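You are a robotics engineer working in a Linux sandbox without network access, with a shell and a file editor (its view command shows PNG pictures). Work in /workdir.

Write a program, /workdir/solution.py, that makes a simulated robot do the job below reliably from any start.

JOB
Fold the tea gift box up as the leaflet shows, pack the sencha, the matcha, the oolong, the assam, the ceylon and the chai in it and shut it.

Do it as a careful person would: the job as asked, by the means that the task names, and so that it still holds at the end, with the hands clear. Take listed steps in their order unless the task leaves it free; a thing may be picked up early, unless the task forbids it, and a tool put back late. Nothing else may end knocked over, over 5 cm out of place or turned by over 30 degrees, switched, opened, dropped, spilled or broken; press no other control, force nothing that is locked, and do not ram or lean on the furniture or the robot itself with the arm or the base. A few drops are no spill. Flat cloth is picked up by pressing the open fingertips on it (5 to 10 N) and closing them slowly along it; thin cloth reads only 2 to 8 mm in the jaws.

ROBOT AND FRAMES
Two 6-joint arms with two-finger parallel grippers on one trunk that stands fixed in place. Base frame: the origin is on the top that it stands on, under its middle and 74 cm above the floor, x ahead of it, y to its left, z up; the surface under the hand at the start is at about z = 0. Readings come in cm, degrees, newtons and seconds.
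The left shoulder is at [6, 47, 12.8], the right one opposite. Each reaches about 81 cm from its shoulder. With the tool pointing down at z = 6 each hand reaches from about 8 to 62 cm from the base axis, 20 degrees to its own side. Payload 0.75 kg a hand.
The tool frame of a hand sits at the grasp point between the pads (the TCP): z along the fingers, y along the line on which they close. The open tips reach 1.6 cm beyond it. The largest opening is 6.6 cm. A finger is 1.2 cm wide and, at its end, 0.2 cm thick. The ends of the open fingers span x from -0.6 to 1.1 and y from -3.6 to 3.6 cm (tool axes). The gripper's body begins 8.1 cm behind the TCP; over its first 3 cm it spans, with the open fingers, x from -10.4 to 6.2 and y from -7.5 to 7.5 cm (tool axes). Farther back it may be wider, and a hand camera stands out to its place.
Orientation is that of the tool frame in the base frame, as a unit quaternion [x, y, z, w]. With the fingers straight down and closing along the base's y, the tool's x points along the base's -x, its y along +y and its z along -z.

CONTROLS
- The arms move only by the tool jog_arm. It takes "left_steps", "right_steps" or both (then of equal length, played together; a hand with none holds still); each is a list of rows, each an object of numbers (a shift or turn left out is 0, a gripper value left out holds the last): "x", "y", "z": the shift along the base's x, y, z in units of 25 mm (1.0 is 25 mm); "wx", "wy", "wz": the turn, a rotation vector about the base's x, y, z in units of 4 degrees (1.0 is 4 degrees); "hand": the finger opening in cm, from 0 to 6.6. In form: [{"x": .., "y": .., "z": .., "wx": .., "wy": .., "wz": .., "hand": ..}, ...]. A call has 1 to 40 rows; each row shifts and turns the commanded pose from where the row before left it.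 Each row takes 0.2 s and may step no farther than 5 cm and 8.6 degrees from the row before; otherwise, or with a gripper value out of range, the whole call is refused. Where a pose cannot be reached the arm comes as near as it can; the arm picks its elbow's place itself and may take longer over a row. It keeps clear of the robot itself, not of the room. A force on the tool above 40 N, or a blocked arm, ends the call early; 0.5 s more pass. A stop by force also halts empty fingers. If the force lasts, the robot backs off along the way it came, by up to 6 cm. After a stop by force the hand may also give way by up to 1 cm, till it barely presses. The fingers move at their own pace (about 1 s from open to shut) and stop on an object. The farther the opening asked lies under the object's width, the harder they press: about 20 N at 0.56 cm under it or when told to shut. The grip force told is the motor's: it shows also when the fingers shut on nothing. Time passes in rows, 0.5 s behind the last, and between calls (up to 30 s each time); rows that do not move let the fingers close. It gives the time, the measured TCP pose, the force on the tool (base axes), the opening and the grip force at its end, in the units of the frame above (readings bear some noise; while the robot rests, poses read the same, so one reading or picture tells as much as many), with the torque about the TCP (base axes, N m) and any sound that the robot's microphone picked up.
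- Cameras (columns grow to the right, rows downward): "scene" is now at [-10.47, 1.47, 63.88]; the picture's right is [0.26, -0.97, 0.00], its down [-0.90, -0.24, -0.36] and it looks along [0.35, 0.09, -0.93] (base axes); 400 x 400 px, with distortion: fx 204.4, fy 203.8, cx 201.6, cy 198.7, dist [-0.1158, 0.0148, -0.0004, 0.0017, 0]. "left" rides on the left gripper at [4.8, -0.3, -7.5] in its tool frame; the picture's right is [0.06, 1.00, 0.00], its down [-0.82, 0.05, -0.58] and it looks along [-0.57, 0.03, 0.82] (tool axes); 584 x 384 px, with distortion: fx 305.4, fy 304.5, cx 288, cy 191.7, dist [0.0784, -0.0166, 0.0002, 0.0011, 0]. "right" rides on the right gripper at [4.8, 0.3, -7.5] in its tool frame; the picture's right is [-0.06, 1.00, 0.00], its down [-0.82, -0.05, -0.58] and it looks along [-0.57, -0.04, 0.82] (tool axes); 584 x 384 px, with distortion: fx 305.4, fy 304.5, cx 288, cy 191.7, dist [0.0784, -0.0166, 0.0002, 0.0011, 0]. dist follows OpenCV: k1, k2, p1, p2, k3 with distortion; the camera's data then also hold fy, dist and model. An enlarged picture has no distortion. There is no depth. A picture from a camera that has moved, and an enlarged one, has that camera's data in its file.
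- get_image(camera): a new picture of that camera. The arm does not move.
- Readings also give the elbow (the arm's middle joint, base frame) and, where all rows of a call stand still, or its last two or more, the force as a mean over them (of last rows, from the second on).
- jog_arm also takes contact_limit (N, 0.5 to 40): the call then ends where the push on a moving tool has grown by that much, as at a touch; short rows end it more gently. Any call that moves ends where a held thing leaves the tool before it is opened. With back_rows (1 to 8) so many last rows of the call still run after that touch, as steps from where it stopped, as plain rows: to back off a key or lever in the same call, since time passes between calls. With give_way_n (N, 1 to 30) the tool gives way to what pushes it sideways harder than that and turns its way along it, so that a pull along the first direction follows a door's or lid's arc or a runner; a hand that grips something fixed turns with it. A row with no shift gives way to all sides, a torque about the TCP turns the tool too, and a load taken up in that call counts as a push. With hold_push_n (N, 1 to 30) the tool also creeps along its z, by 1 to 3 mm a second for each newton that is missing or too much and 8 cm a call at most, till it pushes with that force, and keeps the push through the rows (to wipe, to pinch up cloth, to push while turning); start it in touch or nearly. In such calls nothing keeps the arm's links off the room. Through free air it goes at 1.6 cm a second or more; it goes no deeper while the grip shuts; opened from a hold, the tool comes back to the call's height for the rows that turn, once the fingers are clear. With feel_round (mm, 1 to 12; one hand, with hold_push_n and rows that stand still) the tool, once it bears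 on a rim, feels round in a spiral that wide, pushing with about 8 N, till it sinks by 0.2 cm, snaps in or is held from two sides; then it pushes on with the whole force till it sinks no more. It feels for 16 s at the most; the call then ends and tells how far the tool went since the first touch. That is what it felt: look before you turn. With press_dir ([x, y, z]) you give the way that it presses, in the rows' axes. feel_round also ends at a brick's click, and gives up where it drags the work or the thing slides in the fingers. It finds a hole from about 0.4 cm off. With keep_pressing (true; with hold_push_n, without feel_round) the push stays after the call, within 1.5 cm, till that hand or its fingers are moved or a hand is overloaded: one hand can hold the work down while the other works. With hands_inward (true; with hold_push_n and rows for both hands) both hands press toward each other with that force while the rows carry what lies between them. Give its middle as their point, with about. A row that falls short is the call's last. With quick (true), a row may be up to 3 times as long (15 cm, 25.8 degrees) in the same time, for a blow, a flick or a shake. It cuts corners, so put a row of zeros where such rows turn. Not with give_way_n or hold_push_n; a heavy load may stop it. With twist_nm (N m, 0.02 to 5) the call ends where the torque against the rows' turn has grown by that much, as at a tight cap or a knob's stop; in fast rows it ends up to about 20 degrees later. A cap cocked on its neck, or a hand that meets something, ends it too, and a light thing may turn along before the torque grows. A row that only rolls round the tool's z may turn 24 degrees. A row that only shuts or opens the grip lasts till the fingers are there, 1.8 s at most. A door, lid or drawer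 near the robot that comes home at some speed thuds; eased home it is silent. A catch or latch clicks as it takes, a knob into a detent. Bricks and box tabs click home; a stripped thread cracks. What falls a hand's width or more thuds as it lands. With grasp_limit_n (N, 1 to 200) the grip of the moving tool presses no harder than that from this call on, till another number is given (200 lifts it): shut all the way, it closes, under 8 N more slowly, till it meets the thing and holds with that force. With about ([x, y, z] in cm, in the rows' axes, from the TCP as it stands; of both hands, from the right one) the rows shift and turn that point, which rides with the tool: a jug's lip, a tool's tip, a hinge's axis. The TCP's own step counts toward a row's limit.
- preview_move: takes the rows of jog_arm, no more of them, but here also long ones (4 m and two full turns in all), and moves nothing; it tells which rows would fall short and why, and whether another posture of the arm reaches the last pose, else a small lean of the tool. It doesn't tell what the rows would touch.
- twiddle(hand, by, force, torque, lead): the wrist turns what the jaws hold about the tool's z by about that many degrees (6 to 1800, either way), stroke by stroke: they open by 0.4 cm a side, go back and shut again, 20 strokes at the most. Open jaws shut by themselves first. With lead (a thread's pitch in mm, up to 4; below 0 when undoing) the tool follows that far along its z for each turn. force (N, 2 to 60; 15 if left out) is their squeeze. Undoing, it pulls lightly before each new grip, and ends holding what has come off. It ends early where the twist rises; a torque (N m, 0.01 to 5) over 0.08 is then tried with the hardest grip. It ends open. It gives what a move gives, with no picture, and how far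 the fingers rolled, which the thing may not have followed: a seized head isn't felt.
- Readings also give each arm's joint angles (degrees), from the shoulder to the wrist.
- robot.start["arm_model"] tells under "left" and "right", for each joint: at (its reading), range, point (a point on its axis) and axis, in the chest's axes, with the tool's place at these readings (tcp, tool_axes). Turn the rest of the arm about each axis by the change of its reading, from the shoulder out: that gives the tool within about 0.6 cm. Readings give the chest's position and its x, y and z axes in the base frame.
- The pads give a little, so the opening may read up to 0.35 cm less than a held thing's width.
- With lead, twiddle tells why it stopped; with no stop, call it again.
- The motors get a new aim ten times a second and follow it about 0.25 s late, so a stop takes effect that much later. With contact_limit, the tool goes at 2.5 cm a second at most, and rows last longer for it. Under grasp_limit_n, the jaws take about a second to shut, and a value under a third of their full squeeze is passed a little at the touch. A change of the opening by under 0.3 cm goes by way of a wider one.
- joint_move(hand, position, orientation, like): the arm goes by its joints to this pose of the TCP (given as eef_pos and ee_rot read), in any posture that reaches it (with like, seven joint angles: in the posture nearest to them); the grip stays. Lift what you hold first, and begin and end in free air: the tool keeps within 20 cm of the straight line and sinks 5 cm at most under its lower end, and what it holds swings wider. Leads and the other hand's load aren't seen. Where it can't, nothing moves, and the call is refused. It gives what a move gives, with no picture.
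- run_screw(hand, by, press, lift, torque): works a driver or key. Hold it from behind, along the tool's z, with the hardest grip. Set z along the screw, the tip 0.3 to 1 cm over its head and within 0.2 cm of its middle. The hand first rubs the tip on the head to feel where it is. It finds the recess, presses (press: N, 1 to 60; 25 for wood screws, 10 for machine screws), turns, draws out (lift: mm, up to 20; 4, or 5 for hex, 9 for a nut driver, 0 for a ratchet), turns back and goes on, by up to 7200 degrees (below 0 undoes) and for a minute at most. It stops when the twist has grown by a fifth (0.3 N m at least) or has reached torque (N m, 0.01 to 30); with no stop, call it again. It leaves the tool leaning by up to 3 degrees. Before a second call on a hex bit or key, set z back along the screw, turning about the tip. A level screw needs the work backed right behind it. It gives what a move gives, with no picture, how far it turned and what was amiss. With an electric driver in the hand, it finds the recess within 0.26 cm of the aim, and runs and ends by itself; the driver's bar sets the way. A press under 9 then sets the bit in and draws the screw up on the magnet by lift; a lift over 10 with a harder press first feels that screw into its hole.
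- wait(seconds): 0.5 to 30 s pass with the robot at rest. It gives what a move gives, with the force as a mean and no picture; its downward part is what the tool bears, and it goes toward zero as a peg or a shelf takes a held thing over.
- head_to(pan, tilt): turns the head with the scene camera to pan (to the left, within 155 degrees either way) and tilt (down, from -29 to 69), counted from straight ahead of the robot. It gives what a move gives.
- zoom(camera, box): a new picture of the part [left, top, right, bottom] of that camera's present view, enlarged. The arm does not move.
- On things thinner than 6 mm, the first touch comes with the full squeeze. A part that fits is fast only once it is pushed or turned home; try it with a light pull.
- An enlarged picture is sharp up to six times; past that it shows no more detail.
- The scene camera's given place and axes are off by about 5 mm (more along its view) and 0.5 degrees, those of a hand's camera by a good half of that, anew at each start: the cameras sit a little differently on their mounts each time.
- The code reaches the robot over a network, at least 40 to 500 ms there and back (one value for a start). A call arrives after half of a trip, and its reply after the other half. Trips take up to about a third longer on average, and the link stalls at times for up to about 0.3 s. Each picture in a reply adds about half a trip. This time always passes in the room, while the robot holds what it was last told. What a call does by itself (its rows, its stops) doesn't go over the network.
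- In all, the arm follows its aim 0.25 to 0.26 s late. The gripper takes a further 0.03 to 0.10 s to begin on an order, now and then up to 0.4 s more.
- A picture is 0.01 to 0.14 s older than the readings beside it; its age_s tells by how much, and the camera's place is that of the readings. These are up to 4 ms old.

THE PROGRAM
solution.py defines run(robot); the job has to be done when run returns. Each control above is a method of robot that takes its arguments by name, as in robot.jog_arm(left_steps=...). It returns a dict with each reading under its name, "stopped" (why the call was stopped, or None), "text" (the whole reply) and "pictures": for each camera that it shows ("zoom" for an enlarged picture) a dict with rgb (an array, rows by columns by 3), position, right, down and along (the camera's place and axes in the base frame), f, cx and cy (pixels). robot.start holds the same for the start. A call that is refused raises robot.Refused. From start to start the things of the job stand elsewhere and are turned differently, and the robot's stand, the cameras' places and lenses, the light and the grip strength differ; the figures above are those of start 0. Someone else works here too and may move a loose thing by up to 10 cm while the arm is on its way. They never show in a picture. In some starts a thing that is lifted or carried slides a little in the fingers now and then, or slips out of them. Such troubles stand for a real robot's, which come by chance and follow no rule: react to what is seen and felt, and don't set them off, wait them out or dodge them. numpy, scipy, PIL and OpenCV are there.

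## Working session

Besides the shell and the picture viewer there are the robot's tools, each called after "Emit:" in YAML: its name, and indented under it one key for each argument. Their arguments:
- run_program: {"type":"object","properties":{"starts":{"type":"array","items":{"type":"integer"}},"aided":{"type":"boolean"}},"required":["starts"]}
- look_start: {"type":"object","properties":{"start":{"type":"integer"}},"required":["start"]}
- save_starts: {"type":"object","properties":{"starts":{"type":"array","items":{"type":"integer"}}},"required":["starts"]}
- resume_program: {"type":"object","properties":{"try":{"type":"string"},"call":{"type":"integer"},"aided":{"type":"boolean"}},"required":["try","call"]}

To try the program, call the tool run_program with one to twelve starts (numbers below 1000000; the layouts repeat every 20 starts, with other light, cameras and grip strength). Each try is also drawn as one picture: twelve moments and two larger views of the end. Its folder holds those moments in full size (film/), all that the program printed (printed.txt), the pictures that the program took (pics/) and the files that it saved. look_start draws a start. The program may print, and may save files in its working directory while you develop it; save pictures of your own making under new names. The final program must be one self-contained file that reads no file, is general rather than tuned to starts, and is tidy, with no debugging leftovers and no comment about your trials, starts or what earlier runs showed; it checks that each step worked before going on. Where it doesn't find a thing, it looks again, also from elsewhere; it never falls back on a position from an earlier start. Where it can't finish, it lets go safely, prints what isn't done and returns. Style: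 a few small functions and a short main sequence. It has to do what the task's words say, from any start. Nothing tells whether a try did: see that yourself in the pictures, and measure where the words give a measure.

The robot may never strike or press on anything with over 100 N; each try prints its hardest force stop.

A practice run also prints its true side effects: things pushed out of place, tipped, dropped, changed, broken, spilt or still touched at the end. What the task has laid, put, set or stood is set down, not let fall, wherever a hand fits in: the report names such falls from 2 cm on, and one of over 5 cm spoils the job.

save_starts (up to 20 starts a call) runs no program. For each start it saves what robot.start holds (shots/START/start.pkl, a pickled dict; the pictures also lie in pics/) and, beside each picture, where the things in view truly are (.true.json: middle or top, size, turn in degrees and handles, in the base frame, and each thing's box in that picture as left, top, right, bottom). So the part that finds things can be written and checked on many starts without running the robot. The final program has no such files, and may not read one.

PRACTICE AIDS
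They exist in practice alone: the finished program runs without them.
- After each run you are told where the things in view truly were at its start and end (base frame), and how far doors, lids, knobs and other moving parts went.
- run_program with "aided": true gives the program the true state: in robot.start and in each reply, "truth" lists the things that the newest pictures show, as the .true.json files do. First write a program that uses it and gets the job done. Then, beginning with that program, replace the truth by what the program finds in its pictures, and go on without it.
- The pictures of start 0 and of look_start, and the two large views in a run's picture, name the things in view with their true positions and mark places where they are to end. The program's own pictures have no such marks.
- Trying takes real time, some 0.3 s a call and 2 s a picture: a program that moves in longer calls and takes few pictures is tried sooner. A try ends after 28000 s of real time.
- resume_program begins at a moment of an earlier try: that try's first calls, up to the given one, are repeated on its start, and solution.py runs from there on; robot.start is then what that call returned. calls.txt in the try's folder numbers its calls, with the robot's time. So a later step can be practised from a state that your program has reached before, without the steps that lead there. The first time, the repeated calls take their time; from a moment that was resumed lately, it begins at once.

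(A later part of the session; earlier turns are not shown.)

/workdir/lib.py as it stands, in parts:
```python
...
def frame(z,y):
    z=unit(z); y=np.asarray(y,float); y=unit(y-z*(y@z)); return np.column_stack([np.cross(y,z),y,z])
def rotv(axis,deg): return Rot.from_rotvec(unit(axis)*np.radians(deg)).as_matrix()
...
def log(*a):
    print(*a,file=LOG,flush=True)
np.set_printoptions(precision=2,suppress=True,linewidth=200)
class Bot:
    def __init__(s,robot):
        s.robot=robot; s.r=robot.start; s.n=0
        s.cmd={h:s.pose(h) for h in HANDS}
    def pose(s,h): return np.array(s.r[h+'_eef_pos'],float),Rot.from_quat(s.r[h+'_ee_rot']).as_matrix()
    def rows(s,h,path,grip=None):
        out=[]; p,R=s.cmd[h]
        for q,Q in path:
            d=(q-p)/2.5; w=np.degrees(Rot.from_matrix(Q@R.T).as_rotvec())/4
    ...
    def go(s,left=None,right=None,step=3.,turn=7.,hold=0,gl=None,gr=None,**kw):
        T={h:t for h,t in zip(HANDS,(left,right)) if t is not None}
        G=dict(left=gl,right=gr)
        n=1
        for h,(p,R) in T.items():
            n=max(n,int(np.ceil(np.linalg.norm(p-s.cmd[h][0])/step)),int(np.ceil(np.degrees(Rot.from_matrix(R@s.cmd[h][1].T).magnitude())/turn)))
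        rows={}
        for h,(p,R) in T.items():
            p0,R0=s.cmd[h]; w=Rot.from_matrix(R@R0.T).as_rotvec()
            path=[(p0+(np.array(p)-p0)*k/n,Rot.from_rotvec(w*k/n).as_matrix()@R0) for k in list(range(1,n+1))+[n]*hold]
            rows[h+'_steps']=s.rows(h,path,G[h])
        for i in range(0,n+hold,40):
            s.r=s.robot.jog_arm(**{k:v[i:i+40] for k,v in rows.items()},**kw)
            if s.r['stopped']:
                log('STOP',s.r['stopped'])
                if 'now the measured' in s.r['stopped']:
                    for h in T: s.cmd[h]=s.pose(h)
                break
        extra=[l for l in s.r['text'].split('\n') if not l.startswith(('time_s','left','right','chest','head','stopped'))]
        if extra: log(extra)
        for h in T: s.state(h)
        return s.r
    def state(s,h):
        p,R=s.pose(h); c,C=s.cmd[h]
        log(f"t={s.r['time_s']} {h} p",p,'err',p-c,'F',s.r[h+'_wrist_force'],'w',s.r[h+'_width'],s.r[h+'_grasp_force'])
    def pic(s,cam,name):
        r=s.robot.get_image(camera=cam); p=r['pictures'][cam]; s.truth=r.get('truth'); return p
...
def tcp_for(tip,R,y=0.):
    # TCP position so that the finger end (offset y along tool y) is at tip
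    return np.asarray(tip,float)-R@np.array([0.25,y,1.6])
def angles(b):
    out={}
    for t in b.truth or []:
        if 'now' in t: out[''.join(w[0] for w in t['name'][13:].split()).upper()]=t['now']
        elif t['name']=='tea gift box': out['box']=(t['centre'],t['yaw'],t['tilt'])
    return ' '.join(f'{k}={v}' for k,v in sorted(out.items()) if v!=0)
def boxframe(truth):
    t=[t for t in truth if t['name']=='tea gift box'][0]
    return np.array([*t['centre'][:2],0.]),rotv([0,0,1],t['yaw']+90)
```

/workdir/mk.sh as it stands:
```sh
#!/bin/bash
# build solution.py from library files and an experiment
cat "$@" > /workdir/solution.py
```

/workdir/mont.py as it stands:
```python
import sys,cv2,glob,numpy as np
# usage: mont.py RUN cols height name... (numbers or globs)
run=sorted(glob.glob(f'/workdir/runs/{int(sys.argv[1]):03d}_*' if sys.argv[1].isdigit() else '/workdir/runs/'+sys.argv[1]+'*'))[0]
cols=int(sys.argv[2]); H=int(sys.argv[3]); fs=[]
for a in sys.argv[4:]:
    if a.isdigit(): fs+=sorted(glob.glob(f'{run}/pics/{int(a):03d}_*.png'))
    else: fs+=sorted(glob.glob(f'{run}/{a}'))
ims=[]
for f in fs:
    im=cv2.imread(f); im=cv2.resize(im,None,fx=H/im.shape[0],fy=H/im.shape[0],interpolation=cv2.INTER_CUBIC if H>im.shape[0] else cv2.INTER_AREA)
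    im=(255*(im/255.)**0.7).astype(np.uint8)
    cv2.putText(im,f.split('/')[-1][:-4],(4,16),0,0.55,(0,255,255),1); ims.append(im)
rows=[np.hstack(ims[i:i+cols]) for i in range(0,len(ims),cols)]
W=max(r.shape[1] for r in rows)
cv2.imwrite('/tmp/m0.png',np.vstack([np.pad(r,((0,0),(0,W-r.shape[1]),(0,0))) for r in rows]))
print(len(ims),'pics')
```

Emit:
run_program:
  starts: [1]
  aided: true

```text
start 1: the program ran to its end; ended at 54 s after 27 calls; force stops 0; side effects: tea box is still touched; picture: runs/005_start1/film.png
truly, at the start (base frame, cm): tea gift box middle [16.7, 9.0, 0.2], turned -87.0 degrees; sencha middle [6.4, 29.3, 1.0], turned -135.0 degrees; tea gift box inside top [16.9, 9.0, 0.3], turned -87.0 degrees; matcha middle [4.8, -11.7, 1.0], turned -106.0 degrees; oolong middle [15.0, 28.7, 1.0], turned -110.0 degrees; assam middle [11.3, -13.6, 1.0], turned -99.0 degrees; ceylon middle [24.8, 28.7, 1.0], turned -88.0 degrees; chai middle [21.3, -14.9, 1.0], turned -101.0 degrees; orange t-shirt middle [41.0, 52.3, 2.2], its own corners (two of the hem, then the upper outer ends) [[38.7, 57.3, 0.3], [41.6, 51.9, 0.2], [34.8, 49.1, 0.1], [52.5, 56.7, 0.2]], the middle of its top edge [44.5, 47.8, 0.2], 22% lying open; tea gift box left lid wing middle [33.8, 19.3, 0.2], turned to 0.0 degrees (shut 90.0, open 0.0); tea gift box left back ear middle [25.0, 19.9, 0.2], turned to 0.0 degrees (shut 90.0, open 0.0); tea gift box left side middle [16.1, 19.4, 0.2], turned to -0.0 degrees (shut 90.0, open 0.0); tea gift box lid middle [34.0, 9.9, 0.2], turned to 0.0 degrees (shut 90.0, open 0.0); box leaflet middle [52.8, 10.9, 13.4], turned -87.0 degrees; tea gift box lid flap middle [41.9, 10.4, 0.2], turned to -0.1 degrees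 (shut 90.0, open 0.0); tea gift box back wall middle [25.6, 9.5, 0.2], turned to 0.0 degrees (shut 90.0, open 0.0)
truly, at the end (base frame, cm): tea gift box middle [16.7, 9.0, 0.2], turned -87.0 degrees; sencha middle [6.4, 29.3, 1.0], turned -135.0 degrees; tea gift box inside top [16.9, 9.0, 0.3], turned -87.0 degrees; matcha middle [4.8, -11.7, 1.0], turned -106.0 degrees; oolong middle [15.0, 28.7, 1.0], turned -110.0 degrees; assam middle [11.3, -13.6, 1.0], turned -99.0 degrees; ceylon middle [24.8, 28.7, 1.0], turned -88.0 degrees; chai middle [21.3, -14.9, 1.0], turned -101.0 degrees; tea gift box right side middle [17.3, -1.4, 0.2], turned to 0.0 degrees (shut 90.0, open 0.0); tea gift box front wall middle [7.8, 8.5, 0.2], turned to 0.0 degrees (shut 90.0, open 0.0); tea gift box back wall middle [25.6, 9.5, 0.2], turned to 0.0 degrees (shut 90.0, open 0.0); tea gift box wall top middle [5.2, 8.4, 0.2], turned to -0.0 degrees (shut 90.0, open 0.0); tea gift box right front ear middle [8.1, -1.9, 0.2], turned to -0.0 degrees (shut 90.0, open 0.0); tea gift box right back ear middle [26.1, -0.9, 0.2], turned to 0.0 degrees (shut 90.0, open 0.0); tea gift box left side middle [16.1, 19.4, 0.2], turned to 0.0 degrees (shut 90.0, open 0.0); tea gift box inner wall middle [2.7, 8.3, 0.2], turned to -0.0 degrees (shut 90.0, open 0.0)
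truly, parts that move: tea gift box left lid wing turns from 90 (shut) to 0 (open) degrees: 0 at the start, 0 to 0 on the way, 0 at the end; tea gift box left back ear turns from 90 (shut) to 0 (open) degrees: 0 at the start, 0 to 0 on the way, 0 at the end; tea gift box left side turns from 90 (shut) to 0 (open) degrees: -0 at the start, -0 to -0 on the way, 0 at the end; tea gift box lid turns from 90 (shut) to 0 (open) degrees: 0 at the start, 0 to 0 on the way, 0 at the end; tea gift box lid flap turns from 90 (shut) to 0 (open) degrees: -0.1 at the start, -0.1 to -0.1 on the way, -0.1 at the end; tea gift box back wall turns from 90 (shut) to 0 (open) degrees: 0 at the start, 0 to 0 on the way, 0 at the end; tea gift box right side turns from 90 (shut) to 0 (open) degrees: -0 at the start, -0 to -0 on the way, 0 at the end; tea gift box front wall turns from 90 (shut) to 0 (open) degrees: -0 at the start, -0 to -0 on the way, 0 at the end
```

```bash
cd /workdir; cut -c1-200 runs/005_start1/log.txt;  python3 mont.py 5 4 256 'pics/*left.png' 'pics/*zoom.png'
```

```text
t=4.8 left p [16.3  20.1  10.99] err [-0.08  0.16  0.36] F [0.3, -1.1, 2.8] w 6.61 0.0
t=4.8 right p [16.72  4.59  8.83] err [-0.19 -0.46 -0.48] F [-1.6, -6.0, 1.0] w 0.0 24.2
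t=7.2 left p [16.25 20.02  4.62] err [-0.13  0.08  0.49] F [0.6, -0.9, 2.8] w 6.61 0.1
t=7.2 right p [16.93  5.11  3.06] err [0.02 0.06 0.25] F [0.9, 0.7, 1.7] w 0.0 24.7
t=10.9 left p [16.32 19.97  2.9 ] err [-0.06  0.03  0.57] F [0.3, -1.3, 3.0] w 6.61 0.0
t=10.9 right p [17.04  5.46  1.72] err [0.13 0.41 1.41] F [-0.4, -4.1, 13.4] w 0.0 25.0
STOP stopped in row 4 (left hand): the force on the tool changed by as much as was asked; the commanded pose now lies on the row's line, as far along as the tool got
t=12.6 left p [16.3  20.04  2.82] err [-0.16  1.59  0.49] F [-0.3, -0.1, -0.8] w 6.57 0.0
time_s: 12.6
left_eef_pos: [16.3, 20.04, 2.82]
left_ee_rot: [-0.027, 0.985, -0.172, 0.009]
left_wrist_force: [-0.3, -0.1, -0.8]
left_torque: [-0.11, -0.09, 0.0]
left_width: 6.57
left_grasp_force: 0.0
left_joint angles: [64.2, -7.9, 0.0, 144.3, 16.4, 25.9, 53.6]
left_elbow: [6.8, 45.42, 43.32]
right_
box=([16.7, 9.0, 0.2], -87.0, 0)
t=19.0 left p [16.3  19.91  2.86] err [-0.16  1.46  0.53] F [-0.6, -0.5, -1.0] w 0.0 0.0
box=([16.7, 9.0, 0.2], -87.0, 0)
t=21.6 left p [16.19 20.3   3.3 ] err [-0.27  1.85 -0.03] F [-0.4, -0.1, -5.1] w 0.0 0.0
box=([16.7, 9.0, 0.2], -87.0, 0)
t=24.2 left p [16.2  20.28  4.29] err [-0.26  1.83 -0.04] F [0.3, 0.7, -4.5] w 0.0 0.0
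box=([16.7, 9.0, 0.2], -87.0, 0)
t=26.8 left p [16.19 19.84  5.21] err [-0.29  1.89 -0.12] F [-0.3, -0.3, -4.9] w 0.0 0.1
box=([16.7, 9.0, 0.2], -87.0, 0)
t=29.5 left p [16.4  18.85  6.1 ] err [-0.13  1.9   0.27] F [-2.0, 5.1, -1.1] w 0.0 0.0
box=([16.7, 9.0, 0.2], -87.0, 0)
t=32.2 left p [16.43 17.91  6.1 ] err [-0.16  1.96  0.27] F [-1.3, 4.7, -0.6] w 0.0 0.0
box=([16.7, 9.0, 0.2], -87.0, 0)
t=34.7 left p [16.4  16.85  6.13] err [-0.24  1.9   0.3 ] F [-1.7, 4.7, 0.3] w 0.0 0.0
box=([16.7, 9.0, 0.2], -87.0, 0)
t=37.4 left p [16.51 15.93  6.12] err [-0.18  1.98  0.29] F [-2.3, 4.3, -0.4] w 0.0 0.0
box=([16.7, 9.0, 0.2], -87.0, 0)
t=41.5 left p [16.54 15.73 13.5 ] err [-0.15  1.78 -0.33] F [0.1, -0.4, -4.4] w 6.61 0.0
box=([16.7, 9.0, 0.2], -87.0, 0)
box=([16.7, 9.0, 0.2], -87.0, 0)
13 pics
```

View /tmp/m0.png

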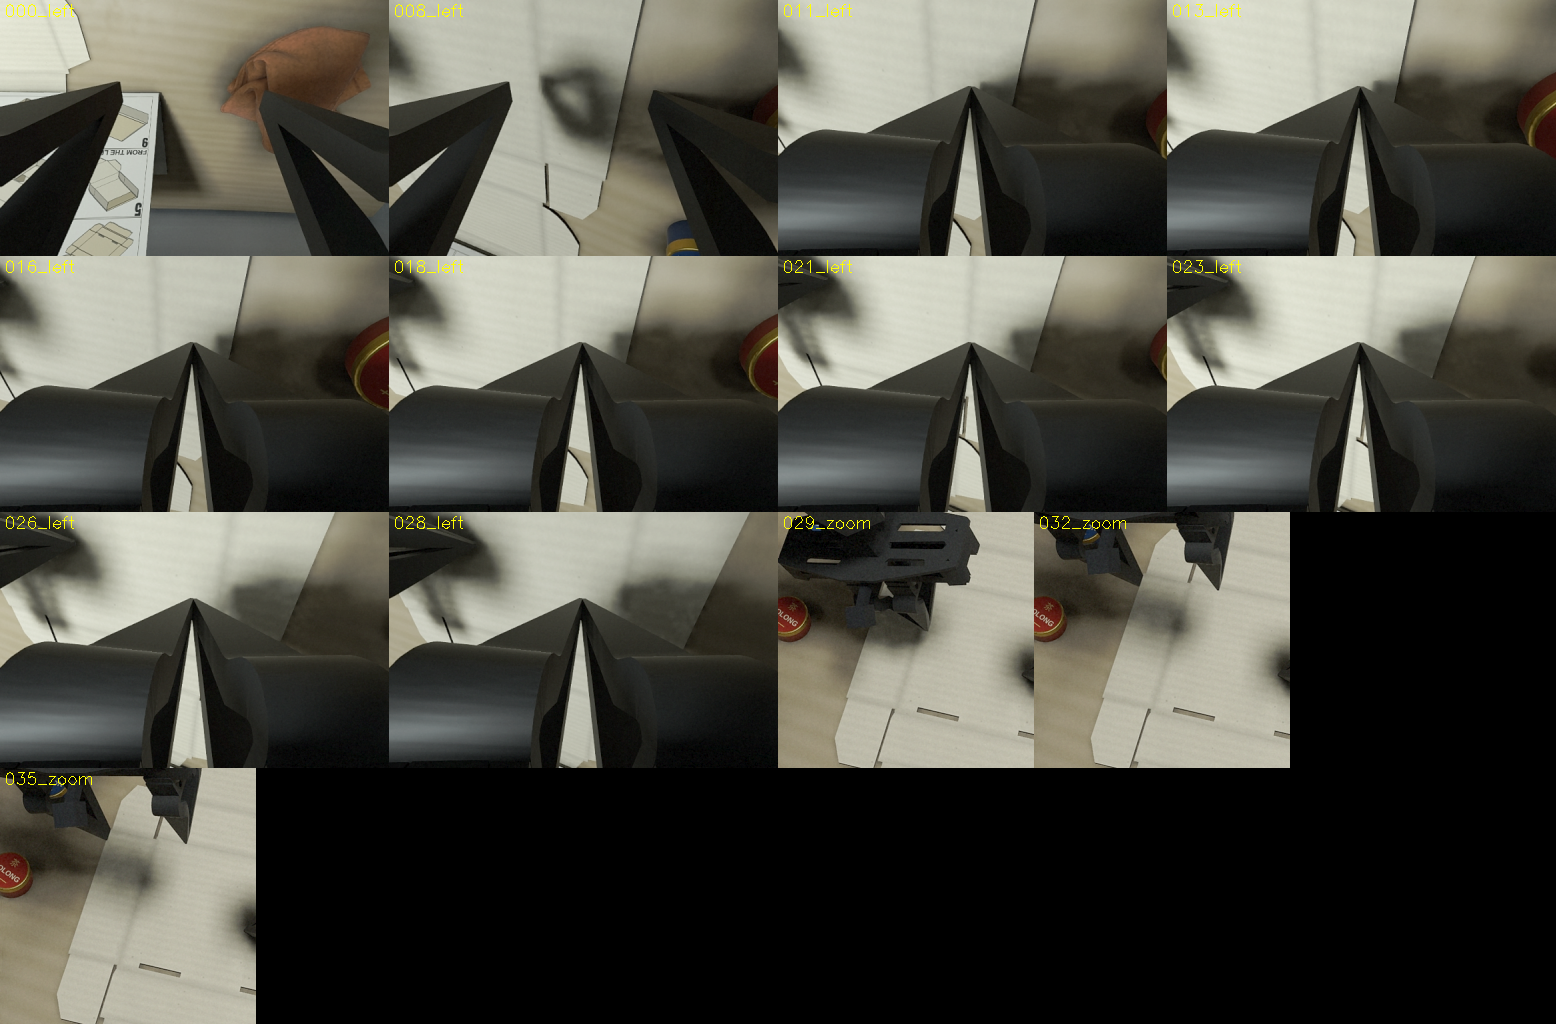

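```bash
cd /workdir && python3 - <<'EOF'
s=open('lib.py').read()
s=s.replace("""        for h in T: s.state(h)
""","""        for h in T: s.state(h)
        s.truth=s.r.get('truth'); log('     ',angles(s))
""")
open('lib.py','w').write(s)
EOF
cat > e2.py <<'EOF'
def run(robot):
    b=Bot(robot)
    c,B=boxframe(robot.start['truth'])
    V={9.0:0,7.5:1,8.0:2,8.5:3}[round(c[1],1)]
    W=lambda *p: c+B@np.array(p,float)
    RR=B@frame([0,1,-1.],[-1,0,0])
    a=np.radians([12,20,30,12][V])
    RL=B@frame([0,-np.sin(a),-np.cos(a)],[0,1,0])
    L=lambda y,z:(tcp_for(W(0,y,z),RL,3.3),RL)
    b.go(left=L(13.3,8),right=(tcp_for(W(0,-3,8),RR),RR),gr=0,step=4.5,turn=8)
    b.go(left=L(13.3,1.5),right=(tcp_for(W(0,-3,1.5),RR),RR),step=2.5)
    b.go(left=L(13.3,-0.6),right=(tcp_for(W(0,-3,-1),RR),RR),step=.7)
    b.pic('left','')
    if V in (0,3):
        b.go(left=b.cmd['left'],gl=0,grasp_limit_n=[8,0,0,15][V],hold=4)
        for dy,dz in ((0,1),(0,1),(0,1),(-.5,1),(-1,.5),(-1,0),(-1,0),(-1,0)):
            b.go(left=(b.cmd['left'][0]+B@[0,dy,dz],RL),step=.4)
    else:
        d=list(B@[0,-1.,0])
        b.go(left=b.cmd['left'],hold=6,hold_push_n=6,press_dir=d)
        b.pic('left','')
        b.go(left=(b.cmd['left'][0]+[0,0,2],RL),step=.15,hold_push_n=6,press_dir=d)
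        b.pic('left','')
        for dy,dz in ((-.5,1),(-1,.5),(-1,0),(-1,0),(-1,0)):
            b.go(left=(b.cmd['left'][0]+B@[0,dy,dz],RL),step=.4)
    b.pic('left','')
    b.go(left=(b.cmd['left'][0]+B@[0,0,8],RL),step=1,hold=1,gl=6.6)
    b.truth=robot.wait(seconds=3).get('truth'); log(angles(b))
EOF
./mk.sh lib.py e2.py
```

```text
(no output)
```

Emit:
run_program:
  starts: [1,5,10,18]
  aided: true

```text
start 1: the program ran to its end; ended at 36 s after 16 calls; force stops 0; side effects: tea box is still touched; picture: runs/006_start1/film.png
truly, at the start (base frame, cm): tea gift box middle [16.7, 9.0, 0.2], turned -87.0 degrees; sencha middle [6.4, 29.3, 1.0], turned -135.0 degrees; tea gift box inside top [16.9, 9.0, 0.3], turned -87.0 degrees; matcha middle [4.8, -11.7, 1.0], turned -106.0 degrees; oolong middle [15.0, 28.7, 1.0], turned -110.0 degrees; assam middle [11.3, -13.6, 1.0], turned -99.0 degrees; ceylon middle [24.8, 28.7, 1.0], turned -88.0 degrees; chai middle [21.3, -14.9, 1.0], turned -101.0 degrees; orange t-shirt middle [41.0, 52.3, 2.2], its own corners (two of the hem, then the upper outer ends) [[38.7, 57.3, 0.3], [41.6, 51.9, 0.2], [34.8, 49.1, 0.1], [52.5, 56.7, 0.2]], the middle of its top edge [44.5, 47.8, 0.2], 22% lying open; tea gift box left lid wing middle [33.8, 19.3, 0.2], turned to 0.0 degrees (shut 90.0, open 0.0); tea gift box left back ear middle [25.0, 19.9, 0.2], turned to 0.0 degrees (shut 90.0, open 0.0); tea gift box left side middle [16.1, 19.4, 0.2], turned to -0.0 degrees (shut 90.0, open 0.0); tea gift box lid middle [34.0, 9.9, 0.2], turned to 0.0 degrees (shut 90.0, open 0.0); box leaflet middle [52.8, 10.9, 13.4], turned -87.0 degrees; tea gift box lid flap middle [41.9, 10.4, 0.2], turned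 to -0.1 degrees (shut 90.0, open 0.0); tea gift box back wall middle [25.6, 9.5, 0.2], turned to 0.0 degrees (shut 90.0, open 0.0)
truly, at the end (base frame, cm): tea gift box middle [16.7, 9.0, 0.2], turned -87.0 degrees; sencha middle [6.4, 29.3, 1.0], turned -135.0 degrees; tea gift box inside top [16.9, 9.0, 0.3], turned -87.0 degrees; matcha middle [4.8, -11.7, 1.0], turned -106.0 degrees; oolong middle [15.0, 28.7, 1.0], turned -110.0 degrees; assam middle [11.3, -13.6, 1.0], turned -99.0 degrees; chai middle [21.3, -14.9, 1.0], turned -101.0 degrees; tea gift box right side middle [17.2, -1.4, 0.2], turned to 0.0 degrees (shut 90.0, open 0.0); tea gift box front wall middle [7.8, 8.5, 0.2], turned to 0.0 degrees (shut 90.0, open 0.0); tea gift box back wall middle [25.6, 9.5, 0.2], turned to 0.0 degrees (shut 90.0, open 0.0); tea gift box wall top middle [5.2, 8.4, 0.2], turned to 0.0 degrees (shut 90.0, open 0.0); tea gift box right front ear middle [8.1, -1.9, 0.2], turned to 0.0 degrees (shut 90.0, open 0.0); tea gift box right back ear middle [26.1, -0.9, 0.2], turned to 0.0 degrees (shut 90.0, open 0.0); tea gift box left side middle [16.1, 19.4, 0.2], turned to 0.0 degrees (shut 90.0, open 0.0); tea gift box inner wall middle [2.7, 8.3, 0.2], turned to 0.0 degrees (shut 90.0, open 0.0); tea gift box left front ear middle [7.0, 18.9, 0.2], turned to -0.0 degrees (shut 90.0, open 0.0)
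truly, parts that move: tea gift box left lid wing turns from 90 (shut) to 0 (open) degrees: 0 at the start, 0 to 0 on the way, 0 at the end; tea gift box left back ear turns from 90 (shut) to 0 (open) degrees: 0 at the start, 0 to 0 on the way, 0 at the end; tea gift box left side turns from 90 (shut) to 0 (open) degrees: -0 at the start, -0 to -0 on the way, 0 at the end; tea gift box lid turns from 90 (shut) to 0 (open) degrees: 0 at the start, 0 to 0 on the way, 0 at the end; tea gift box lid flap turns from 90 (shut) to 0 (open) degrees: -0.1 at the start, -0.1 to -0.1 on the way, -0.1 at the end; tea gift box back wall turns from 90 (shut) to 0 (open) degrees: 0 at the start, 0 to 0 on the way, 0 at the end; tea gift box right side turns from 90 (shut) to 0 (open) degrees: -0 at the start, -0 to -0 on the way, 0 at the end; tea gift box front wall turns from 90 (shut) to 0 (open) degrees: -0 at the start, -0 to -0 on the way, 0 at the end

start 5: the program ran to its end; ended at 23 s after 16 calls; force stops 0; side effects: tea box is still touched; picture: runs/006_start5/film.png
truly, at the start (base frame, cm): tea gift box middle [16.5, 7.5, 0.2], turned -92.0 degrees; sencha middle [4.4, 29.5, 1.0], turned -81.0 degrees; tea gift box inside top [16.7, 7.5, 0.3], turned -92.0 degrees; matcha middle [6.1, -16.0, 1.0], turned -83.0 degrees; oolong middle [11.8, 29.3, 1.0], turned -83.0 degrees; assam middle [13.6, -16.3, 1.0], turned -69.0 degrees; ceylon middle [22.0, 29.3, 1.0], turned -86.0 degrees; chai middle [24.0, -9.5, 1.0], turned -85.0 degrees; orange t-shirt middle [41.0, 52.3, 2.2], its own corners (two of the hem, then the upper outer ends) [[38.7, 57.3, 0.3], [41.6, 51.9, 0.2], [34.8, 49.1, 0.1], [52.5, 56.7, 0.2]], the middle of its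 top edge [44.5, 47.8, 0.2], 22% lying open; teal shorts middle [16.4, 70.5, 1.8], its own corners (two of the hem, then the upper outer ends) [[10.8, 71.4, 0.1], [20.5, 72.1, 0.1], [27.8, 71.3, 0.2], [20.8, 67.9, 0.1]], the middle of its top edge [28.2, 65.2, 0.6], 41% lying open; tea gift box left back ear middle [25.7, 17.5, 0.2], turned to 0.0 degrees (shut 90.0, open 0.0); tea gift box left lid wing middle [34.4, 16.2, 0.2], turned to 0.0 degrees (shut 90.0, open 0.0); tea gift box left side middle [16.9, 17.9, 0.2], turned to -0.0 degrees (shut 90.0, open 0.0); tea gift box left front ear middle [7.7, 18.2, 0.2], turned to -0.0 degrees (shut 90.0, open 0.0)
truly, at the end (base frame, cm): tea gift box middle [16.5, 7.5, 0.2], turned -92.0 degrees; sencha middle [4.4, 29.5, 1.0], turned -81.0 degrees; tea gift box inside top [16.7, 7.5, 0.3], turned -92.0 degrees; matcha middle [6.1, -16.0, 1.0], turned -83.0 degrees; oolong middle [11.8, 29.3, 1.0], turned -83.0 degrees; assam middle [13.6, -16.3, 1.0], turned -69.0 degrees; ceylon middle [22.0, 29.3, 1.0], turned -86.0 degrees; tea gift box right side middle [16.1, -2.9, 0.2], turned to 0.0 degrees (shut 90.0, open 0.0); tea gift box back wall middle [25.4, 7.2, 0.2], turned to 0.0 degrees (shut 90.0, open 0.0); tea gift box front wall middle [7.6, 7.8, 0.2], turned to 0.1 degrees (shut 90.0, open 0.0); tea gift box right front ear middle [6.9, -2.6, 0.2], turned to -0.0 degrees (shut 90.0, open 0.0); tea gift box wall top middle [5.0, 7.9, 0.2], turned to 0.0 degrees (shut 90.0, open 0.0); tea gift box left side middle [16.9, 17.9, 0.2], turned to 0.0 degrees (shut 90.0, open 0.0); tea gift box inner wall middle [2.4, 8.0, 0.2], turned to 0.0 degrees (shut 90.0, open 0.0); tea gift box left back ear middle [25.7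, 17.5, 0.2], turned to 0.0 degrees (shut 90.0, open 0.0); tea gift box lid middle [33.8, 6.8, 0.2], turned to -0.0 degrees (shut 90.0, open 0.0)
truly, parts that move: tea gift box left back ear turns from 90 (shut) to 0 (open) degrees: 0 at the start, 0 to 0 on the way, 0 at the end; tea gift box left lid wing turns from 90 (shut) to 0 (open) degrees: 0 at the start, 0 to 0 on the way, 0 at the end; tea gift box left side turns from 90 (shut) to 0 (open) degrees: -0 at the start, -0 to -0 on the way, 0 at the end; tea gift box left front ear turns from 90 (shut) to 0 (open) degrees: -0 at the start, -0 to -0 on the way, -0 at the end; tea gift box right side turns from 90 (shut) to 0 (open) degrees: -0 at the start, -0 to -0 on the way, 0 at the end; tea gift box back wall turns from 90 (shut) to 0 (open) degrees: 0 at the start, 0 to 0 on the way, 0 at the end; tea gift box right back ear turns from 90 (shut) to 0 (open) degrees: 0 at the start, 0 to 0 on the way, 0 at the end; tea gift box front wall turns from 90 (shut) to 0 (open) degrees: -0 at the start, -0 to 0.1 on the way, 0.1 at the end

start 10: the program ran to its end; ended at 25 s after 16 calls; force stops 0; side effects: tea box is still touched; picture: runs/006_start10/film.png
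truly, at the start (base frame, cm): tea gift box middle [16.5, 8.0, 0.2], turned -90.0 degrees; sencha middle [5.9, 25.7, 1.0], turned -73.0 degrees; tea gift box inside top [16.7, 8.0, 0.3], turned -90.0 degrees; matcha middle [2.5, -12.1, 1.0], turned -83.0 degrees; oolong middle [15.5, 25.8, 1.0], turned -90.0 degrees; assam middle [12.7, -16.4, 1.0], turned -68.0 degrees; ceylon middle [23.2, 29.3, 1.0], turned -72.0 degrees; chai middle [19.8, -10.7, 1.0], turned -57.0 degrees; orange t-shirt middle [41.0, 52.3, 2.2], its own corners (two of the hem, then the upper outer ends) [[38.7, 57.3, 0.3], [41.6, 51.9, 0.2], [34.8, 49.1, 0.1], [52.5, 56.7, 0.2]], the middle of its top edge [44.5, 47.8, 0.2], 22% lying open; tea gift box left lid wing middle [34.1, 17.4, 0.2], turned to 0.0 degrees (shut 90.0, open 0.0); tea gift box left back ear middle [25.4, 18.4, 0.2], turned to 0.0 degrees (shut 90.0, open 0.0); teal shorts middle [16.4, 70.5, 1.8], its own corners (two of the hem, then the upper outer ends) [[10.8, 71.4, 0.1], [20.5, 72.1, 0.1], [27.8, 71.3, 0.2], [20.8, 67.9, 0.1]], the middle of its top edge [28.2, 65.2, 0.6], 41% lying open; tea gift box left side middle [16.5, 18.4, 0.2], turned to -0.0 degrees (shut 90.0, open 0.0)
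truly, at the end (base frame, cm): tea gift box middle [16.5, 8.0, 0.2], turned -90.0 degrees; sencha middle [5.9, 25.7, 1.0], turned -73.0 degrees; tea gift box inside top [16.7, 8.0, 0.3], turned -90.0 degrees; matcha middle [2.5, -12.1, 1.0], turned -83.0 degrees; oolong middle [15.5, 25.8, 1.0], turned -90.0 degrees; assam middle [12.7, -16.4, 1.0], turned -68.0 degrees; ceylon middle [23.2, 29.3, 1.0], turned -72.0 degrees; chai middle [19.8, -10.7, 1.0], turned -57.0 degrees; tea gift box right side middle [16.5, -2.4, 0.2], turned to 0.0 degrees (shut 90.0, open 0.0); tea gift box front wall middle [7.6, 8.1, 0.2], turned to 0.0 degrees (shut 90.0, open 0.0); tea gift box back wall middle [25.5, 8.0, 0.2], turned to 0.0 degrees (shut 90.0, open 0.0); tea gift box right front ear middle [7.3, -2.3, 0.2], turned to 0.0 degrees (shut 90.0, open 0.0); tea gift box wall top middle [5.0, 8.1, 0.2], turned to 0.0 degrees (shut 90.0, open 0.0); tea gift box right back ear middle [25.4, -2.4, 0.2], turned to 0.0 degrees (shut 90.0, open 0.0); tea gift box left side middle [16.6, 18.5, 0.2], turned to 0.0 degrees (shut 90.0, open 0.0); tea gift box inner wall middle [2.5, 8.1, 0.2], turned to 0.0 degrees (shut 90.0, open 0.0)
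truly, parts that move: tea gift box left lid wing turns from 90 (shut) to 0 (open) degrees: 0 at the start, 0 to 0 on the way, 0 at the end; tea gift box left back ear turns from 90 (shut) to 0 (open) degrees: 0 at the start, 0 to 0 on the way, 0 at the end; tea gift box left side turns from 90 (shut) to 0 (open) degrees: -0 at the start, -0 to -0 on the way, 0 at the end; tea gift box right side turns from 90 (shut) to 0 (open) degrees: -0 at the start, -0 to -0 on the way, 0 at the end; tea gift box front wall turns from 90 (shut) to 0 (open) degrees: -0 at the start, -0 to 0.1 on the way, 0 at the end; tea gift box back wall turns from 90 (shut) to 0 (open) degrees: 0 at the start, 0 to 0 on the way, 0 at the end; tea gift box right front ear turns from 90 (shut) to 0 (open) degrees: -0 at the start, -0 to -0 on the way, 0 at the end; tea gift box right back ear turns from 90 (shut) to 0 (open) degrees: 0 at the start, 0 to 0 on the way, 0 at the end

start 18: the program ran to its end; ended at 27 s after 16 calls; force stops 1, the hardest at 44 N; side effects: tea box is still touched; picture: runs/006_start18/film.png
truly, at the start (base frame, cm): tea gift box middle [16.5, 8.5, 0.2], turned -96.0 degrees; sencha middle [3.8, 27.6, 1.0], turned -71.0 degrees; tea gift box inside top [16.6, 8.5, 0.3], turned -96.0 degrees; matcha middle [3.8, -13.7, 1.0], turned -103.0 degrees; oolong middle [15.2, 26.7, 1.0], turned -93.0 degrees; assam middle [14.8, -14.3, 1.0], turned -84.0 degrees; ceylon middle [21.3, 30.8, 1.0], turned -97.0 degrees; chai middle [22.7, -16.1, 1.0], turned -93.0 degrees; orange t-shirt middle [41.0, 52.3, 2.2], its own corners (two of the hem, then the upper outer ends) [[38.7, 57.3, 0.3], [41.6, 51.9, 0.2], [34.8, 49.1, 0.1], [52.5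, 56.7, 0.2]], the middle of its top edge [44.5, 47.8, 0.2], 22% lying open; tea gift box left back ear middle [26.4, 17.9, 0.2], turned to 0.0 degrees (shut 90.0, open 0.0); tea gift box left lid wing middle [35.0, 16.0, 0.2], turned to 0.0 degrees (shut 90.0, open 0.0); tea gift box left side middle [17.6, 18.9, 0.2], turned to -0.0 degrees (shut 90.0, open 0.0); teal shorts middle [16.4, 70.5, 1.8], its own corners (two of the hem, then the upper outer ends) [[10.8, 71.4, 0.1], [20.5, 72.1, 0.1], [27.8, 71.3, 0.2], [20.8, 67.9, 0.1]], the middle of its top edge [28.2, 65.2, 0.6], 41% lying open; tea gift box left front ear middle [8.4, 19.9, 0.2], turned to -0.0 degrees (shut 90.0, open 0.0)
truly, at the end (base frame, cm): tea gift box middle [16.5, 8.6, 0.2], turned -96.0 degrees; sencha middle [3.8, 27.6, 1.0], turned -71.0 degrees; tea gift box inside top [16.6, 8.5, 0.3], turned -96.0 degrees; matcha middle [3.8, -13.7, 1.0], turned -103.0 degrees; oolong middle [15.2, 26.7, 1.0], turned -93.0 degrees; assam middle [14.8, -14.3, 1.0], turned -84.0 degrees; ceylon middle [21.3, 30.8, 1.0], turned -97.0 degrees; tea gift box right side middle [15.4, -1.8, 0.2], turned to 0.0 degrees (shut 90.0, open 0.0); tea gift box back wall middle [25.3, 7.6, 0.2], turned to 0.0 degrees (shut 90.0, open 0.0); tea gift box front wall middle [7.6, 9.5, 0.2], turned to 0.0 degrees (shut 90.0, open 0.0); tea gift box right back ear middle [24.2, -2.7, 0.2], turned to 0.0 degrees (shut 90.0, open 0.0); tea gift box right front ear middle [6.2, -0.8, 0.2], turned to -0.0 degrees (shut 90.0, open 0.0); tea gift box wall top middle [5.0, 9.8, 0.2], turned to 0.0 degrees (shut 90.0, open 0.0); tea gift box left side middle [17.6, 18.9, 0.2], turned to 0.0 degrees (shut 90.0, open 0.0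); tea gift box inner wall middle [2.5, 10.1, 0.2], turned to 0.0 degrees (shut 90.0, open 0.0); tea gift box left back ear middle [26.4, 17.9, 0.2], turned to 0.0 degrees (shut 90.0, open 0.0)
truly, parts that move: tea gift box left back ear turns from 90 (shut) to 0 (open) degrees: 0 at the start, 0 to 0 on the way, 0 at the end; tea gift box left lid wing turns from 90 (shut) to 0 (open) degrees: 0 at the start, 0 to 0 on the way, 0 at the end; tea gift box left side turns from 90 (shut) to 0 (open) degrees: -0 at the start, -0 to -0 on the way, 0 at the end; tea gift box left front ear turns from 90 (shut) to 0 (open) degrees: -0 at the start, -0 to -0 on the way, -0 at the end; tea gift box right side turns from 90 (shut) to 0 (open) degrees: -0 at the start, -0 to -0 on the way, 0 at the end; tea gift box back wall turns from 90 (shut) to 0 (open) degrees: 0 at the start, 0 to 0 on the way, 0 at the end; tea gift box right back ear turns from 90 (shut) to 0 (open) degrees: 0 at the start, 0 to 0 on the way, 0 at the end; tea gift box front wall turns from 90 (shut) to 0 (open) degrees: -0 at the start, -0 to 0.1 on the way, 0 at the end
```

```bash
cd /workdir; for d in $(ls -d runs/* | tail -4); do echo $d; tail -n +7 $d/log.txt | cut -c1-260; done
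```

```text
runs/006_start1
t=6.8 left p [16.42 19.39  2.37] err [ 0.01 -0.01  0.72] F [-2.3, 5.1, 24.3] w 6.61 0.0
t=6.8 right p [17.16  5.39  1.71] err [0.25 0.34 1.4 ] F [-1.0, -3.4, 12.8] w 0.0 25.2
      box=([16.7, 9.0, 0.2], -87.0, 0)
t=14.2 left p [16.43 19.95  2.21] err [0.02 0.55 0.56] F [-4.1, 14.7, 32.8] w 5.43 4.6
      box=([16.7, 9.0, 0.2], -87.0, 0)
t=16.7 left p [16.23 19.95  2.34] err [-0.18  0.55 -0.31] F [-0.1, 1.1, -2.7] w 3.31 0.1
      box=([16.7, 9.0, 0.2], -87.0, 0)
t=18.5 left p [16.22 19.99  3.19] err [-0.19  0.59 -0.46] F [-0.2, 0.0, -4.2] w 0.04 0.2
      box=([16.7, 9.0, 0.2], -87.0, 0)
t=20.2 left p [16.14 19.96  4.07] err [-0.27  0.56 -0.58] F [0.7, -0.6, -5.3] w 0.04 0.2
      box=([16.7, 9.0, 0.2], -87.0, 0)
t=21.8 left p [16.24 19.48  5.01] err [-0.19  0.58 -0.64] F [0.7, 0.3, -5.3] w 0.04 0.0
      box=([16.7, 9.0, 0.2], -87.0, 0)
t=23.4 left p [16.4  18.46  5.95] err [-0.08  0.55 -0.2 ] F [-0.9, 4.6, -1.1] w 0.04 0.0
      box=([16.7, 9.0, 0.2], -87.0, 0)
t=25.1 left p [16.41 17.45  6.  ] err [-0.13  0.54 -0.15] F [-2.1, 5.1, -0.4] w 0.04 0.0
      box=([16.7, 9.0, 0.2], -87.0, 0)
t=26.6 left p [16.43 16.46  5.99] err [-0.16  0.55 -0.16] F [-1.3, 5.8, -1.1] w 0.04 0.1
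      box=([16.7, 9.0, 0.2], -87.0, 0)
t=28.2 left p [16.56 15.45  5.96] err [-0.08  0.54 -0.19] F [-1.7, 5.3, -0.6] w 0.04 0.1
      box=([16.7, 9.0, 0.2], -87.0, 0)
t=31.6 left p [16.6  15.38 13.31] err [-0.04  0.47 -0.84] F [-0.5, 0.6, -4.4] w 6.61 0.1
      box=([16.7, 9.0, 0.2], -87.0, 0)
box=([16.7, 9.0, 0.2], -87.0, 0)
runs/006_start10
t=6.1 left p [16.63 19.37  3.02] err [-0.12  0.13  0.58] F [-1.4, 8.2, 17.4] w 6.58 0.2
t=6.1 right p [16.7   4.59  2.21] err [0.2  0.54 1.9 ] F [-1.7, -5.0, 16.9] w 0.0 22.7
      FW=0.1 box=([16.5, 8.0, 0.2], -90.0, 0)
t=8.4 left p [16.63 19.4   3.01] err [-0.12  0.16  0.57] F [-2.8, 10.5, 18.6] w 6.54 0.2
      FW=0.1 box=([16.5, 8.0, 0.2], -90.0, 0)
t=12.0 left p [16.64 16.91  4.38] err [-0.11 -2.33 -0.06] F [-1.8, 3.9, 0.4] w 6.61 0.0
      FW=0.1 box=([16.5, 8.0, 0.2], -90.0, 0)
t=13.5 left p [16.63 16.52  4.84] err [-0.12 -2.22 -0.6 ] F [-0.6, -0.8, -5.3] w 6.61 0.0
      FW=0.1 box=([16.5, 8.0, 0.2], -90.0, 0)
t=14.7 left p [16.69 15.49  5.78] err [-0.06 -2.25 -0.16] F [-1.6, 2.3, -0.7] w 6.61 0.1
      FW=0.1 box=([16.5, 8.0, 0.2], -90.0, 0)
t=16.0 left p [16.69 14.51  5.91] err [-0.06 -2.23 -0.03] F [-2.0, 4.0, -0.5] w 6.61 0.1
      FW=0.1 box=([16.5, 8.0, 0.2], -90.0, 0)
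t=17.2 left p [16.56 13.54  5.84] err [-0.19 -2.2  -0.1 ] F [-1.4, 4.2, 1.4] w 6.61 0.1
      FW=0.1 box=([16.5, 8.0, 0.2], -90.0, 0)
t=18.5 left p [16.55 12.58  5.65] err [-0.2  -2.16 -0.29] F [0.1, 4.8, -0.1] w 6.61 0.1
      box=([16.5, 8.0, 0.2], -90.0, 0)
t=21.3 left p [16.69 12.41 13.08] err [-0.06 -2.33 -0.86] F [0.2, -0.4, -4.6] w 6.61 0.1
      box=([16.5, 8.0, 0.2], -90.0, 0)
box=([16.5, 8.0, 0.2], -90.0, 0)
runs/006_start18
t=6.3 left p [17.91 18.98  2.38] err [0.07 0.16 0.73] F [-1.2, 5.6, 21.6] w 6.61 0.0
t=6.3 right p [16.27  5.01  1.91] err [0.18 0.44 1.6 ] F [-1.5, -3.0, 13.2] w 0.0 22.4
      FW=0.1 box=([16.5, 8.6, 0.2], -96.0, 0)
STOP stopped in row 1 (left hand): the force on the tool passed its limit at 44 N (the readings are from after the stop); the commanded pose is now the measured one
['stops so far: 1, the hardest at 44 N']
t=8.4 left p [18.03 19.78  2.23] err [0. 0. 0.] F [-0.7, 2.3, 7.4] w 4.9 2.2
      box=([16.5, 8.6, 0.2], -96.0, 0)
['stops so far: 1, the hardest at 44 N']
t=10.3 left p [17.89 19.72  2.82] err [-0.14 -0.06 -0.41] F [1.5, -2.7, -4.1] w 5.17 0.1
      box=([16.5, 8.6, 0.2], -96.0, 0)
['stops so far: 1, the hardest at 44 N']
t=11.7 left p [17.84 19.95  3.65] err [-0.19  0.17 -0.58] F [0.2, 0.0, -5.4] w 5.17 0.0
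      box=([16.5, 8.6, 0.2], -96.0, 0)
['stops so far: 1, the hardest at 44 N']
t=13.0 left p [17.88 19.93  4.62] err [-0.15  0.15 -0.61] F [0.8, -0.6, -5.0] w 5.17 0.1
      box=([16.5, 8.6, 0.2], -96.0, 0)
['stops so far: 1, the hardest at 44 N']
t=14.4 left p [17.82 19.39  5.56] err [-0.16  0.11 -0.67] F [1.3, -0.1, -4.9] w 5.17 0.0
      box=([16.5, 8.6, 0.2], -96.0, 0)
['stops so far: 1, the hardest at 44 N']
t=15.7 left p [17.77 18.28  6.57] err [-0.1  -0.01 -0.16] F [-0.8, 2.9, -1.1] w 5.17 0.1
      box=([16.5, 8.6, 0.2], -96.0, 0)
['stops so far: 1, the hardest at 44 N']
t=17.1 left p [17.82 17.28  6.67] err [ 0.05 -0.01 -0.06] F [-2.1, 4.1, -1.5] w 5.17 0.1
      box=([16.5, 8.6, 0.2], -96.0, 0)
['stops so far: 1, the hardest at 44 N']
t=18.4 left p [17.71 16.31  6.67] err [ 0.05  0.01 -0.06] F [-2.7, 4.7, -0.1] w 5.17 0.1
      box=([16.5, 8.6, 0.2], -96.0, 0)
['stops so far: 1, the hardest at 44 N']
t=19.7 left p [17.61 15.37  6.64] err [ 0.05  0.07 -0.09] F [-2.1, 4.2, -0.3] w 5.17 0.1
      box=([16.5, 8.6, 0.2], -96.0, 0)
['stops so far: 1, the hardest at 44 N']
t=22.7 left p [17.61 15.2  13.89] err [ 0.05 -0.1  -0.84] F [0.9, -0.3, -4.4] w 6.61 0.1
      box=([16.5, 8.6, 0.2], -96.0, 0)
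box=([16.5, 8.6, 0.2], -96.0, 0)
runs/006_start5
t=5.7 left p [17.3  18.44  2.52] err [0.18 0.21 0.49] F [-0.1, 2.7, 10.7] w 6.61 0.1
t=5.7 right p [16.51  3.56  1.43] err [0.15 0.01 1.12] F [-0.3, -3.3, 10.7] w 0.0 25.7
      FW=0.1 box=([16.5, 7.5, 0.2], -92.0, 0)
t=7.7 left p [17.34 18.43  2.51] err [0.22 0.2  0.48] F [-1.2, 6.5, 15.7] w 6.61 0.0
      FW=0.1 box=([16.5, 7.5, 0.2], -92.0, 0)
t=11.2 left p [17.04 15.39  4.01] err [-0.08 -2.84 -0.02] F [-1.6, 3.9, -0.1] w 6.61 0.1
      FW=0.1 box=([16.5, 7.5, 0.2], -92.0, 0)
t=12.4 left p [16.99 14.91  4.6 ] err [-0.12 -2.82 -0.43] F [-0.7, 1.4, -2.3] w 6.61 0.0
      FW=0.1 box=([16.5, 7.5, 0.2], -92.0, 0)
t=13.6 left p [17.04 13.87  5.48] err [-0.03 -2.86 -0.05] F [-0.5, 3.9, 0.3] w 6.61 0.0
      FW=0.1 box=([16.5, 7.5, 0.2], -92.0, 0)
t=14.7 left p [17.06 12.97  5.44] err [ 0.02 -2.76 -0.09] F [-1.9, 4.3, -0.6] w 6.61 0.0
      FW=0.1 box=([16.5, 7.5, 0.2], -92.0, 0)
t=15.9 left p [16.99 11.87  5.41] err [-0.01 -2.86 -0.12] F [-1.4, 5.2, -0.1] w 6.61 0.0
      FW=0.1 box=([16.5, 7.5, 0.2], -92.0, 0)
t=17.0 left p [17.02 10.88  5.46] err [ 0.05 -2.85 -0.07] F [-0.8, 4.3, 0.2] w 6.61 0.2
      FW=0.1 box=([16.5, 7.5, 0.2], -92.0, 0)
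t=19.4 left p [16.97 10.8  12.6 ] err [ 0.   -2.93 -0.93] F [0.1, -1.1, -4.2] w 6.61 0.0
      FW=0.1 box=([16.5, 7.5, 0.2], -92.0, 0)
FW=0.1 box=([16.5, 7.5, 0.2], -92.0, 0)
```

```bash
cd /workdir && cat runs/004_start1/calls.txt | sed -n 9,16p; python3 - <<'EOF'
s=open('lib.py').read()
s=s.replace("""        for h in T: s.state(h)
        s.truth=s.r.get('truth'); log('     ',angles(s))
""","""        s.truth=s.r.get('truth')
        log(f"{s.r['time_s']}",' | '.join(s.state(h) for h in T),angles(s))
""")
s=s.replace("""log(f"t={s.r['time_s']} {h} p",p,'err',p-c,'F',s.r[h+'_wrist_force'],'w',s.r[h+'_width'],s.r[h+'_grasp_force'])""",
"""return f"{h[0]} {fm(p)} e {fm(p-c)} F {fm(s.r[h+'_wrist_force'],0)} w {s.r[h+'_width']:.1f}" """)
s=s.replace("class Bot:","def fm(v,n=2): return ','.join(f'{x:.{n}f}' for x in v)\nclass Bot:")
s=s.replace("'head','stopped')","'head','stopped','stops so')")
s=s.replace("out['box']=(t['centre'],t['yaw'],t['tilt'])","out['box']=fm([*t['centre'],t['yaw']+90,t['tilt']],1)")
s=s.replace("if v!=0)","if k=='box' or abs(v)>0.3)")
open('lib.py','w').write(s)
EOF
cat > e3.py <<'EOF'
def run(robot):
    b=Bot(robot)
    B=rotv([0,0,1],3)
    p0,RL=b.cmd['left']
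    for th,dy in ((4.5,0.3),(6,0.6),(10,.6),(15,0.6),(25,.6),(40,.7),(55,.8),(70,.9),(90,1)):
        t=np.radians(th); r=4.4-dy
        b.go(left=(p0+B@[0,r*np.cos(t)-4.4,4.4*np.sin(t)],RL),step=.3)
    b.pic('left','')
    q=b.cmd['left'][0]
    b.go(left=(q+B@[0,4,0],RL),step=.5)
    b.truth=robot.wait(seconds=3).get('truth'); log(angles(b))
    b.pic('left','')
EOF
./mk.sh lib.py e3.py
```

```text
9 16.9 s jog_arm
10 17.5 s zoom
11 18.1 s get_image
12 20.5 s jog_arm
13 21.1 s get_image
14 23.3 s jog_arm
15 23.8 s get_image
16 26.0 s jog_arm
```

Emit:
resume_program:
  try: "runs/004_start1"
  call: 13
  aided: true

```text
start 1: the program ran to its end; ended at 44 s after 13 calls; force stops 0; side effects: tea box is still touched; picture: runs/007_start1/film.png
truly, at the start (base frame, cm): tea gift box middle [16.7, 9.0, 0.2], turned -87.0 degrees; sencha middle [6.4, 29.3, 1.0], turned -135.0 degrees; tea gift box inside top [16.9, 9.0, 0.3], turned -87.0 degrees; matcha middle [4.8, -11.7, 1.0], turned -106.0 degrees; oolong middle [15.0, 28.7, 1.0], turned -110.0 degrees; assam middle [11.3, -13.6, 1.0], turned -99.0 degrees; ceylon middle [24.8, 28.7, 1.0], turned -88.0 degrees; chai middle [21.3, -14.9, 1.0], turned -101.0 degrees; orange t-shirt middle [41.0, 52.3, 2.2], its own corners (two of the hem, then the upper outer ends) [[38.7, 57.3, 0.3], [41.6, 51.9, 0.2], [34.8, 49.1, 0.1], [52.5, 56.7, 0.2]], the middle of its top edge [44.5, 47.8, 0.2], 22% lying open; tea gift box left lid wing middle [33.8, 19.3, 0.2], turned to 0.0 degrees (shut 90.0, open 0.0); tea gift box left back ear middle [25.0, 19.9, 0.2], turned to 0.0 degrees (shut 90.0, open 0.0); tea gift box left side middle [16.1, 19.4, 0.2], turned to -0.0 degrees (shut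 90.0, open 0.0); tea gift box lid middle [34.0, 9.9, 0.2], turned to 0.0 degrees (shut 90.0, open 0.0); box leaflet middle [52.8, 10.9, 13.4], turned -87.0 degrees; tea gift box lid flap middle [41.9, 10.4, 0.2], turned to -0.1 degrees (shut 90.0, open 0.0); tea gift box back wall middle [25.6, 9.5, 0.2], turned to 0.0 degrees (shut 90.0, open 0.0)
truly, at the end (base frame, cm): tea gift box middle [16.7, 9.0, 0.2], turned -87.0 degrees; sencha middle [6.4, 29.3, 1.0], turned -135.0 degrees; tea gift box inside top [16.9, 9.0, 0.3], turned -87.0 degrees; matcha middle [4.8, -11.7, 1.0], turned -106.0 degrees; oolong middle [14.9, 28.4, 1.0], turned -110.0 degrees; assam middle [11.3, -13.6, 1.0], turned -99.0 degrees; ceylon middle [24.8, 28.7, 1.0], turned -88.0 degrees; chai middle [21.3, -14.9, 1.0], turned -101.0 degrees; tea gift box right side middle [17.3, -1.4, 0.2], turned to 0.0 degrees (shut 90.0, open 0.0); tea gift box left side middle [16.1, 19.4, 0.2], turned to 0.0 degrees (shut 90.0, open 0.0); tea gift box front wall middle [7.8, 8.5, 0.2], turned to 0.0 degrees (shut 90.0, open 0.0); tea gift box right front ear middle [8.1, -1.9, 0.2], turned to 0.0 degrees (shut 90.0, open 0.0); tea gift box back wall middle [25.6, 9.5, 0.2], turned to 0.0 degrees (shut 90.0, open 0.0); tea gift box left back ear middle [25.0, 19.9, 0.2], turned to 0.0 degrees (shut 90.0, open 0.0); tea gift box wall top middle [5.2, 8.4, 0.2], turned to -0.0 degrees (shut 90.0, open 0.0); tea gift box right back ear middle [26.1, -0.9, 0.2], turned to 0.0 degrees (shut 90.0, open 0.0)
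truly, parts that move: tea gift box left lid wing turns from 90 (shut) to 0 (open) degrees: 0 at the start, 0 to 0 on the way, 0 at the end; tea gift box left back ear turns from 90 (shut) to 0 (open) degrees: 0 at the start, 0 to 0 on the way, 0 at the end; tea gift box left side turns from 90 (shut) to 0 (open) degrees: -0 at the start, -0 to -0 on the way, 0 at the end; tea gift box lid turns from 90 (shut) to 0 (open) degrees: 0 at the start, 0 to 0 on the way, 0 at the end; tea gift box lid flap turns from 90 (shut) to 0 (open) degrees: -0.1 at the start, -0.1 to -0.1 on the way, -0.1 at the end; tea gift box back wall turns from 90 (shut) to 0 (open) degrees: 0 at the start, 0 to 0 on the way, 0 at the end; tea gift box right side turns from 90 (shut) to 0 (open) degrees: -0 at the start, -0 to -0 on the way, 0 at the end; tea gift box front wall turns from 90 (shut) to 0 (open) degrees: -0 at the start, -0 to -0 on the way, 0 at the end
```

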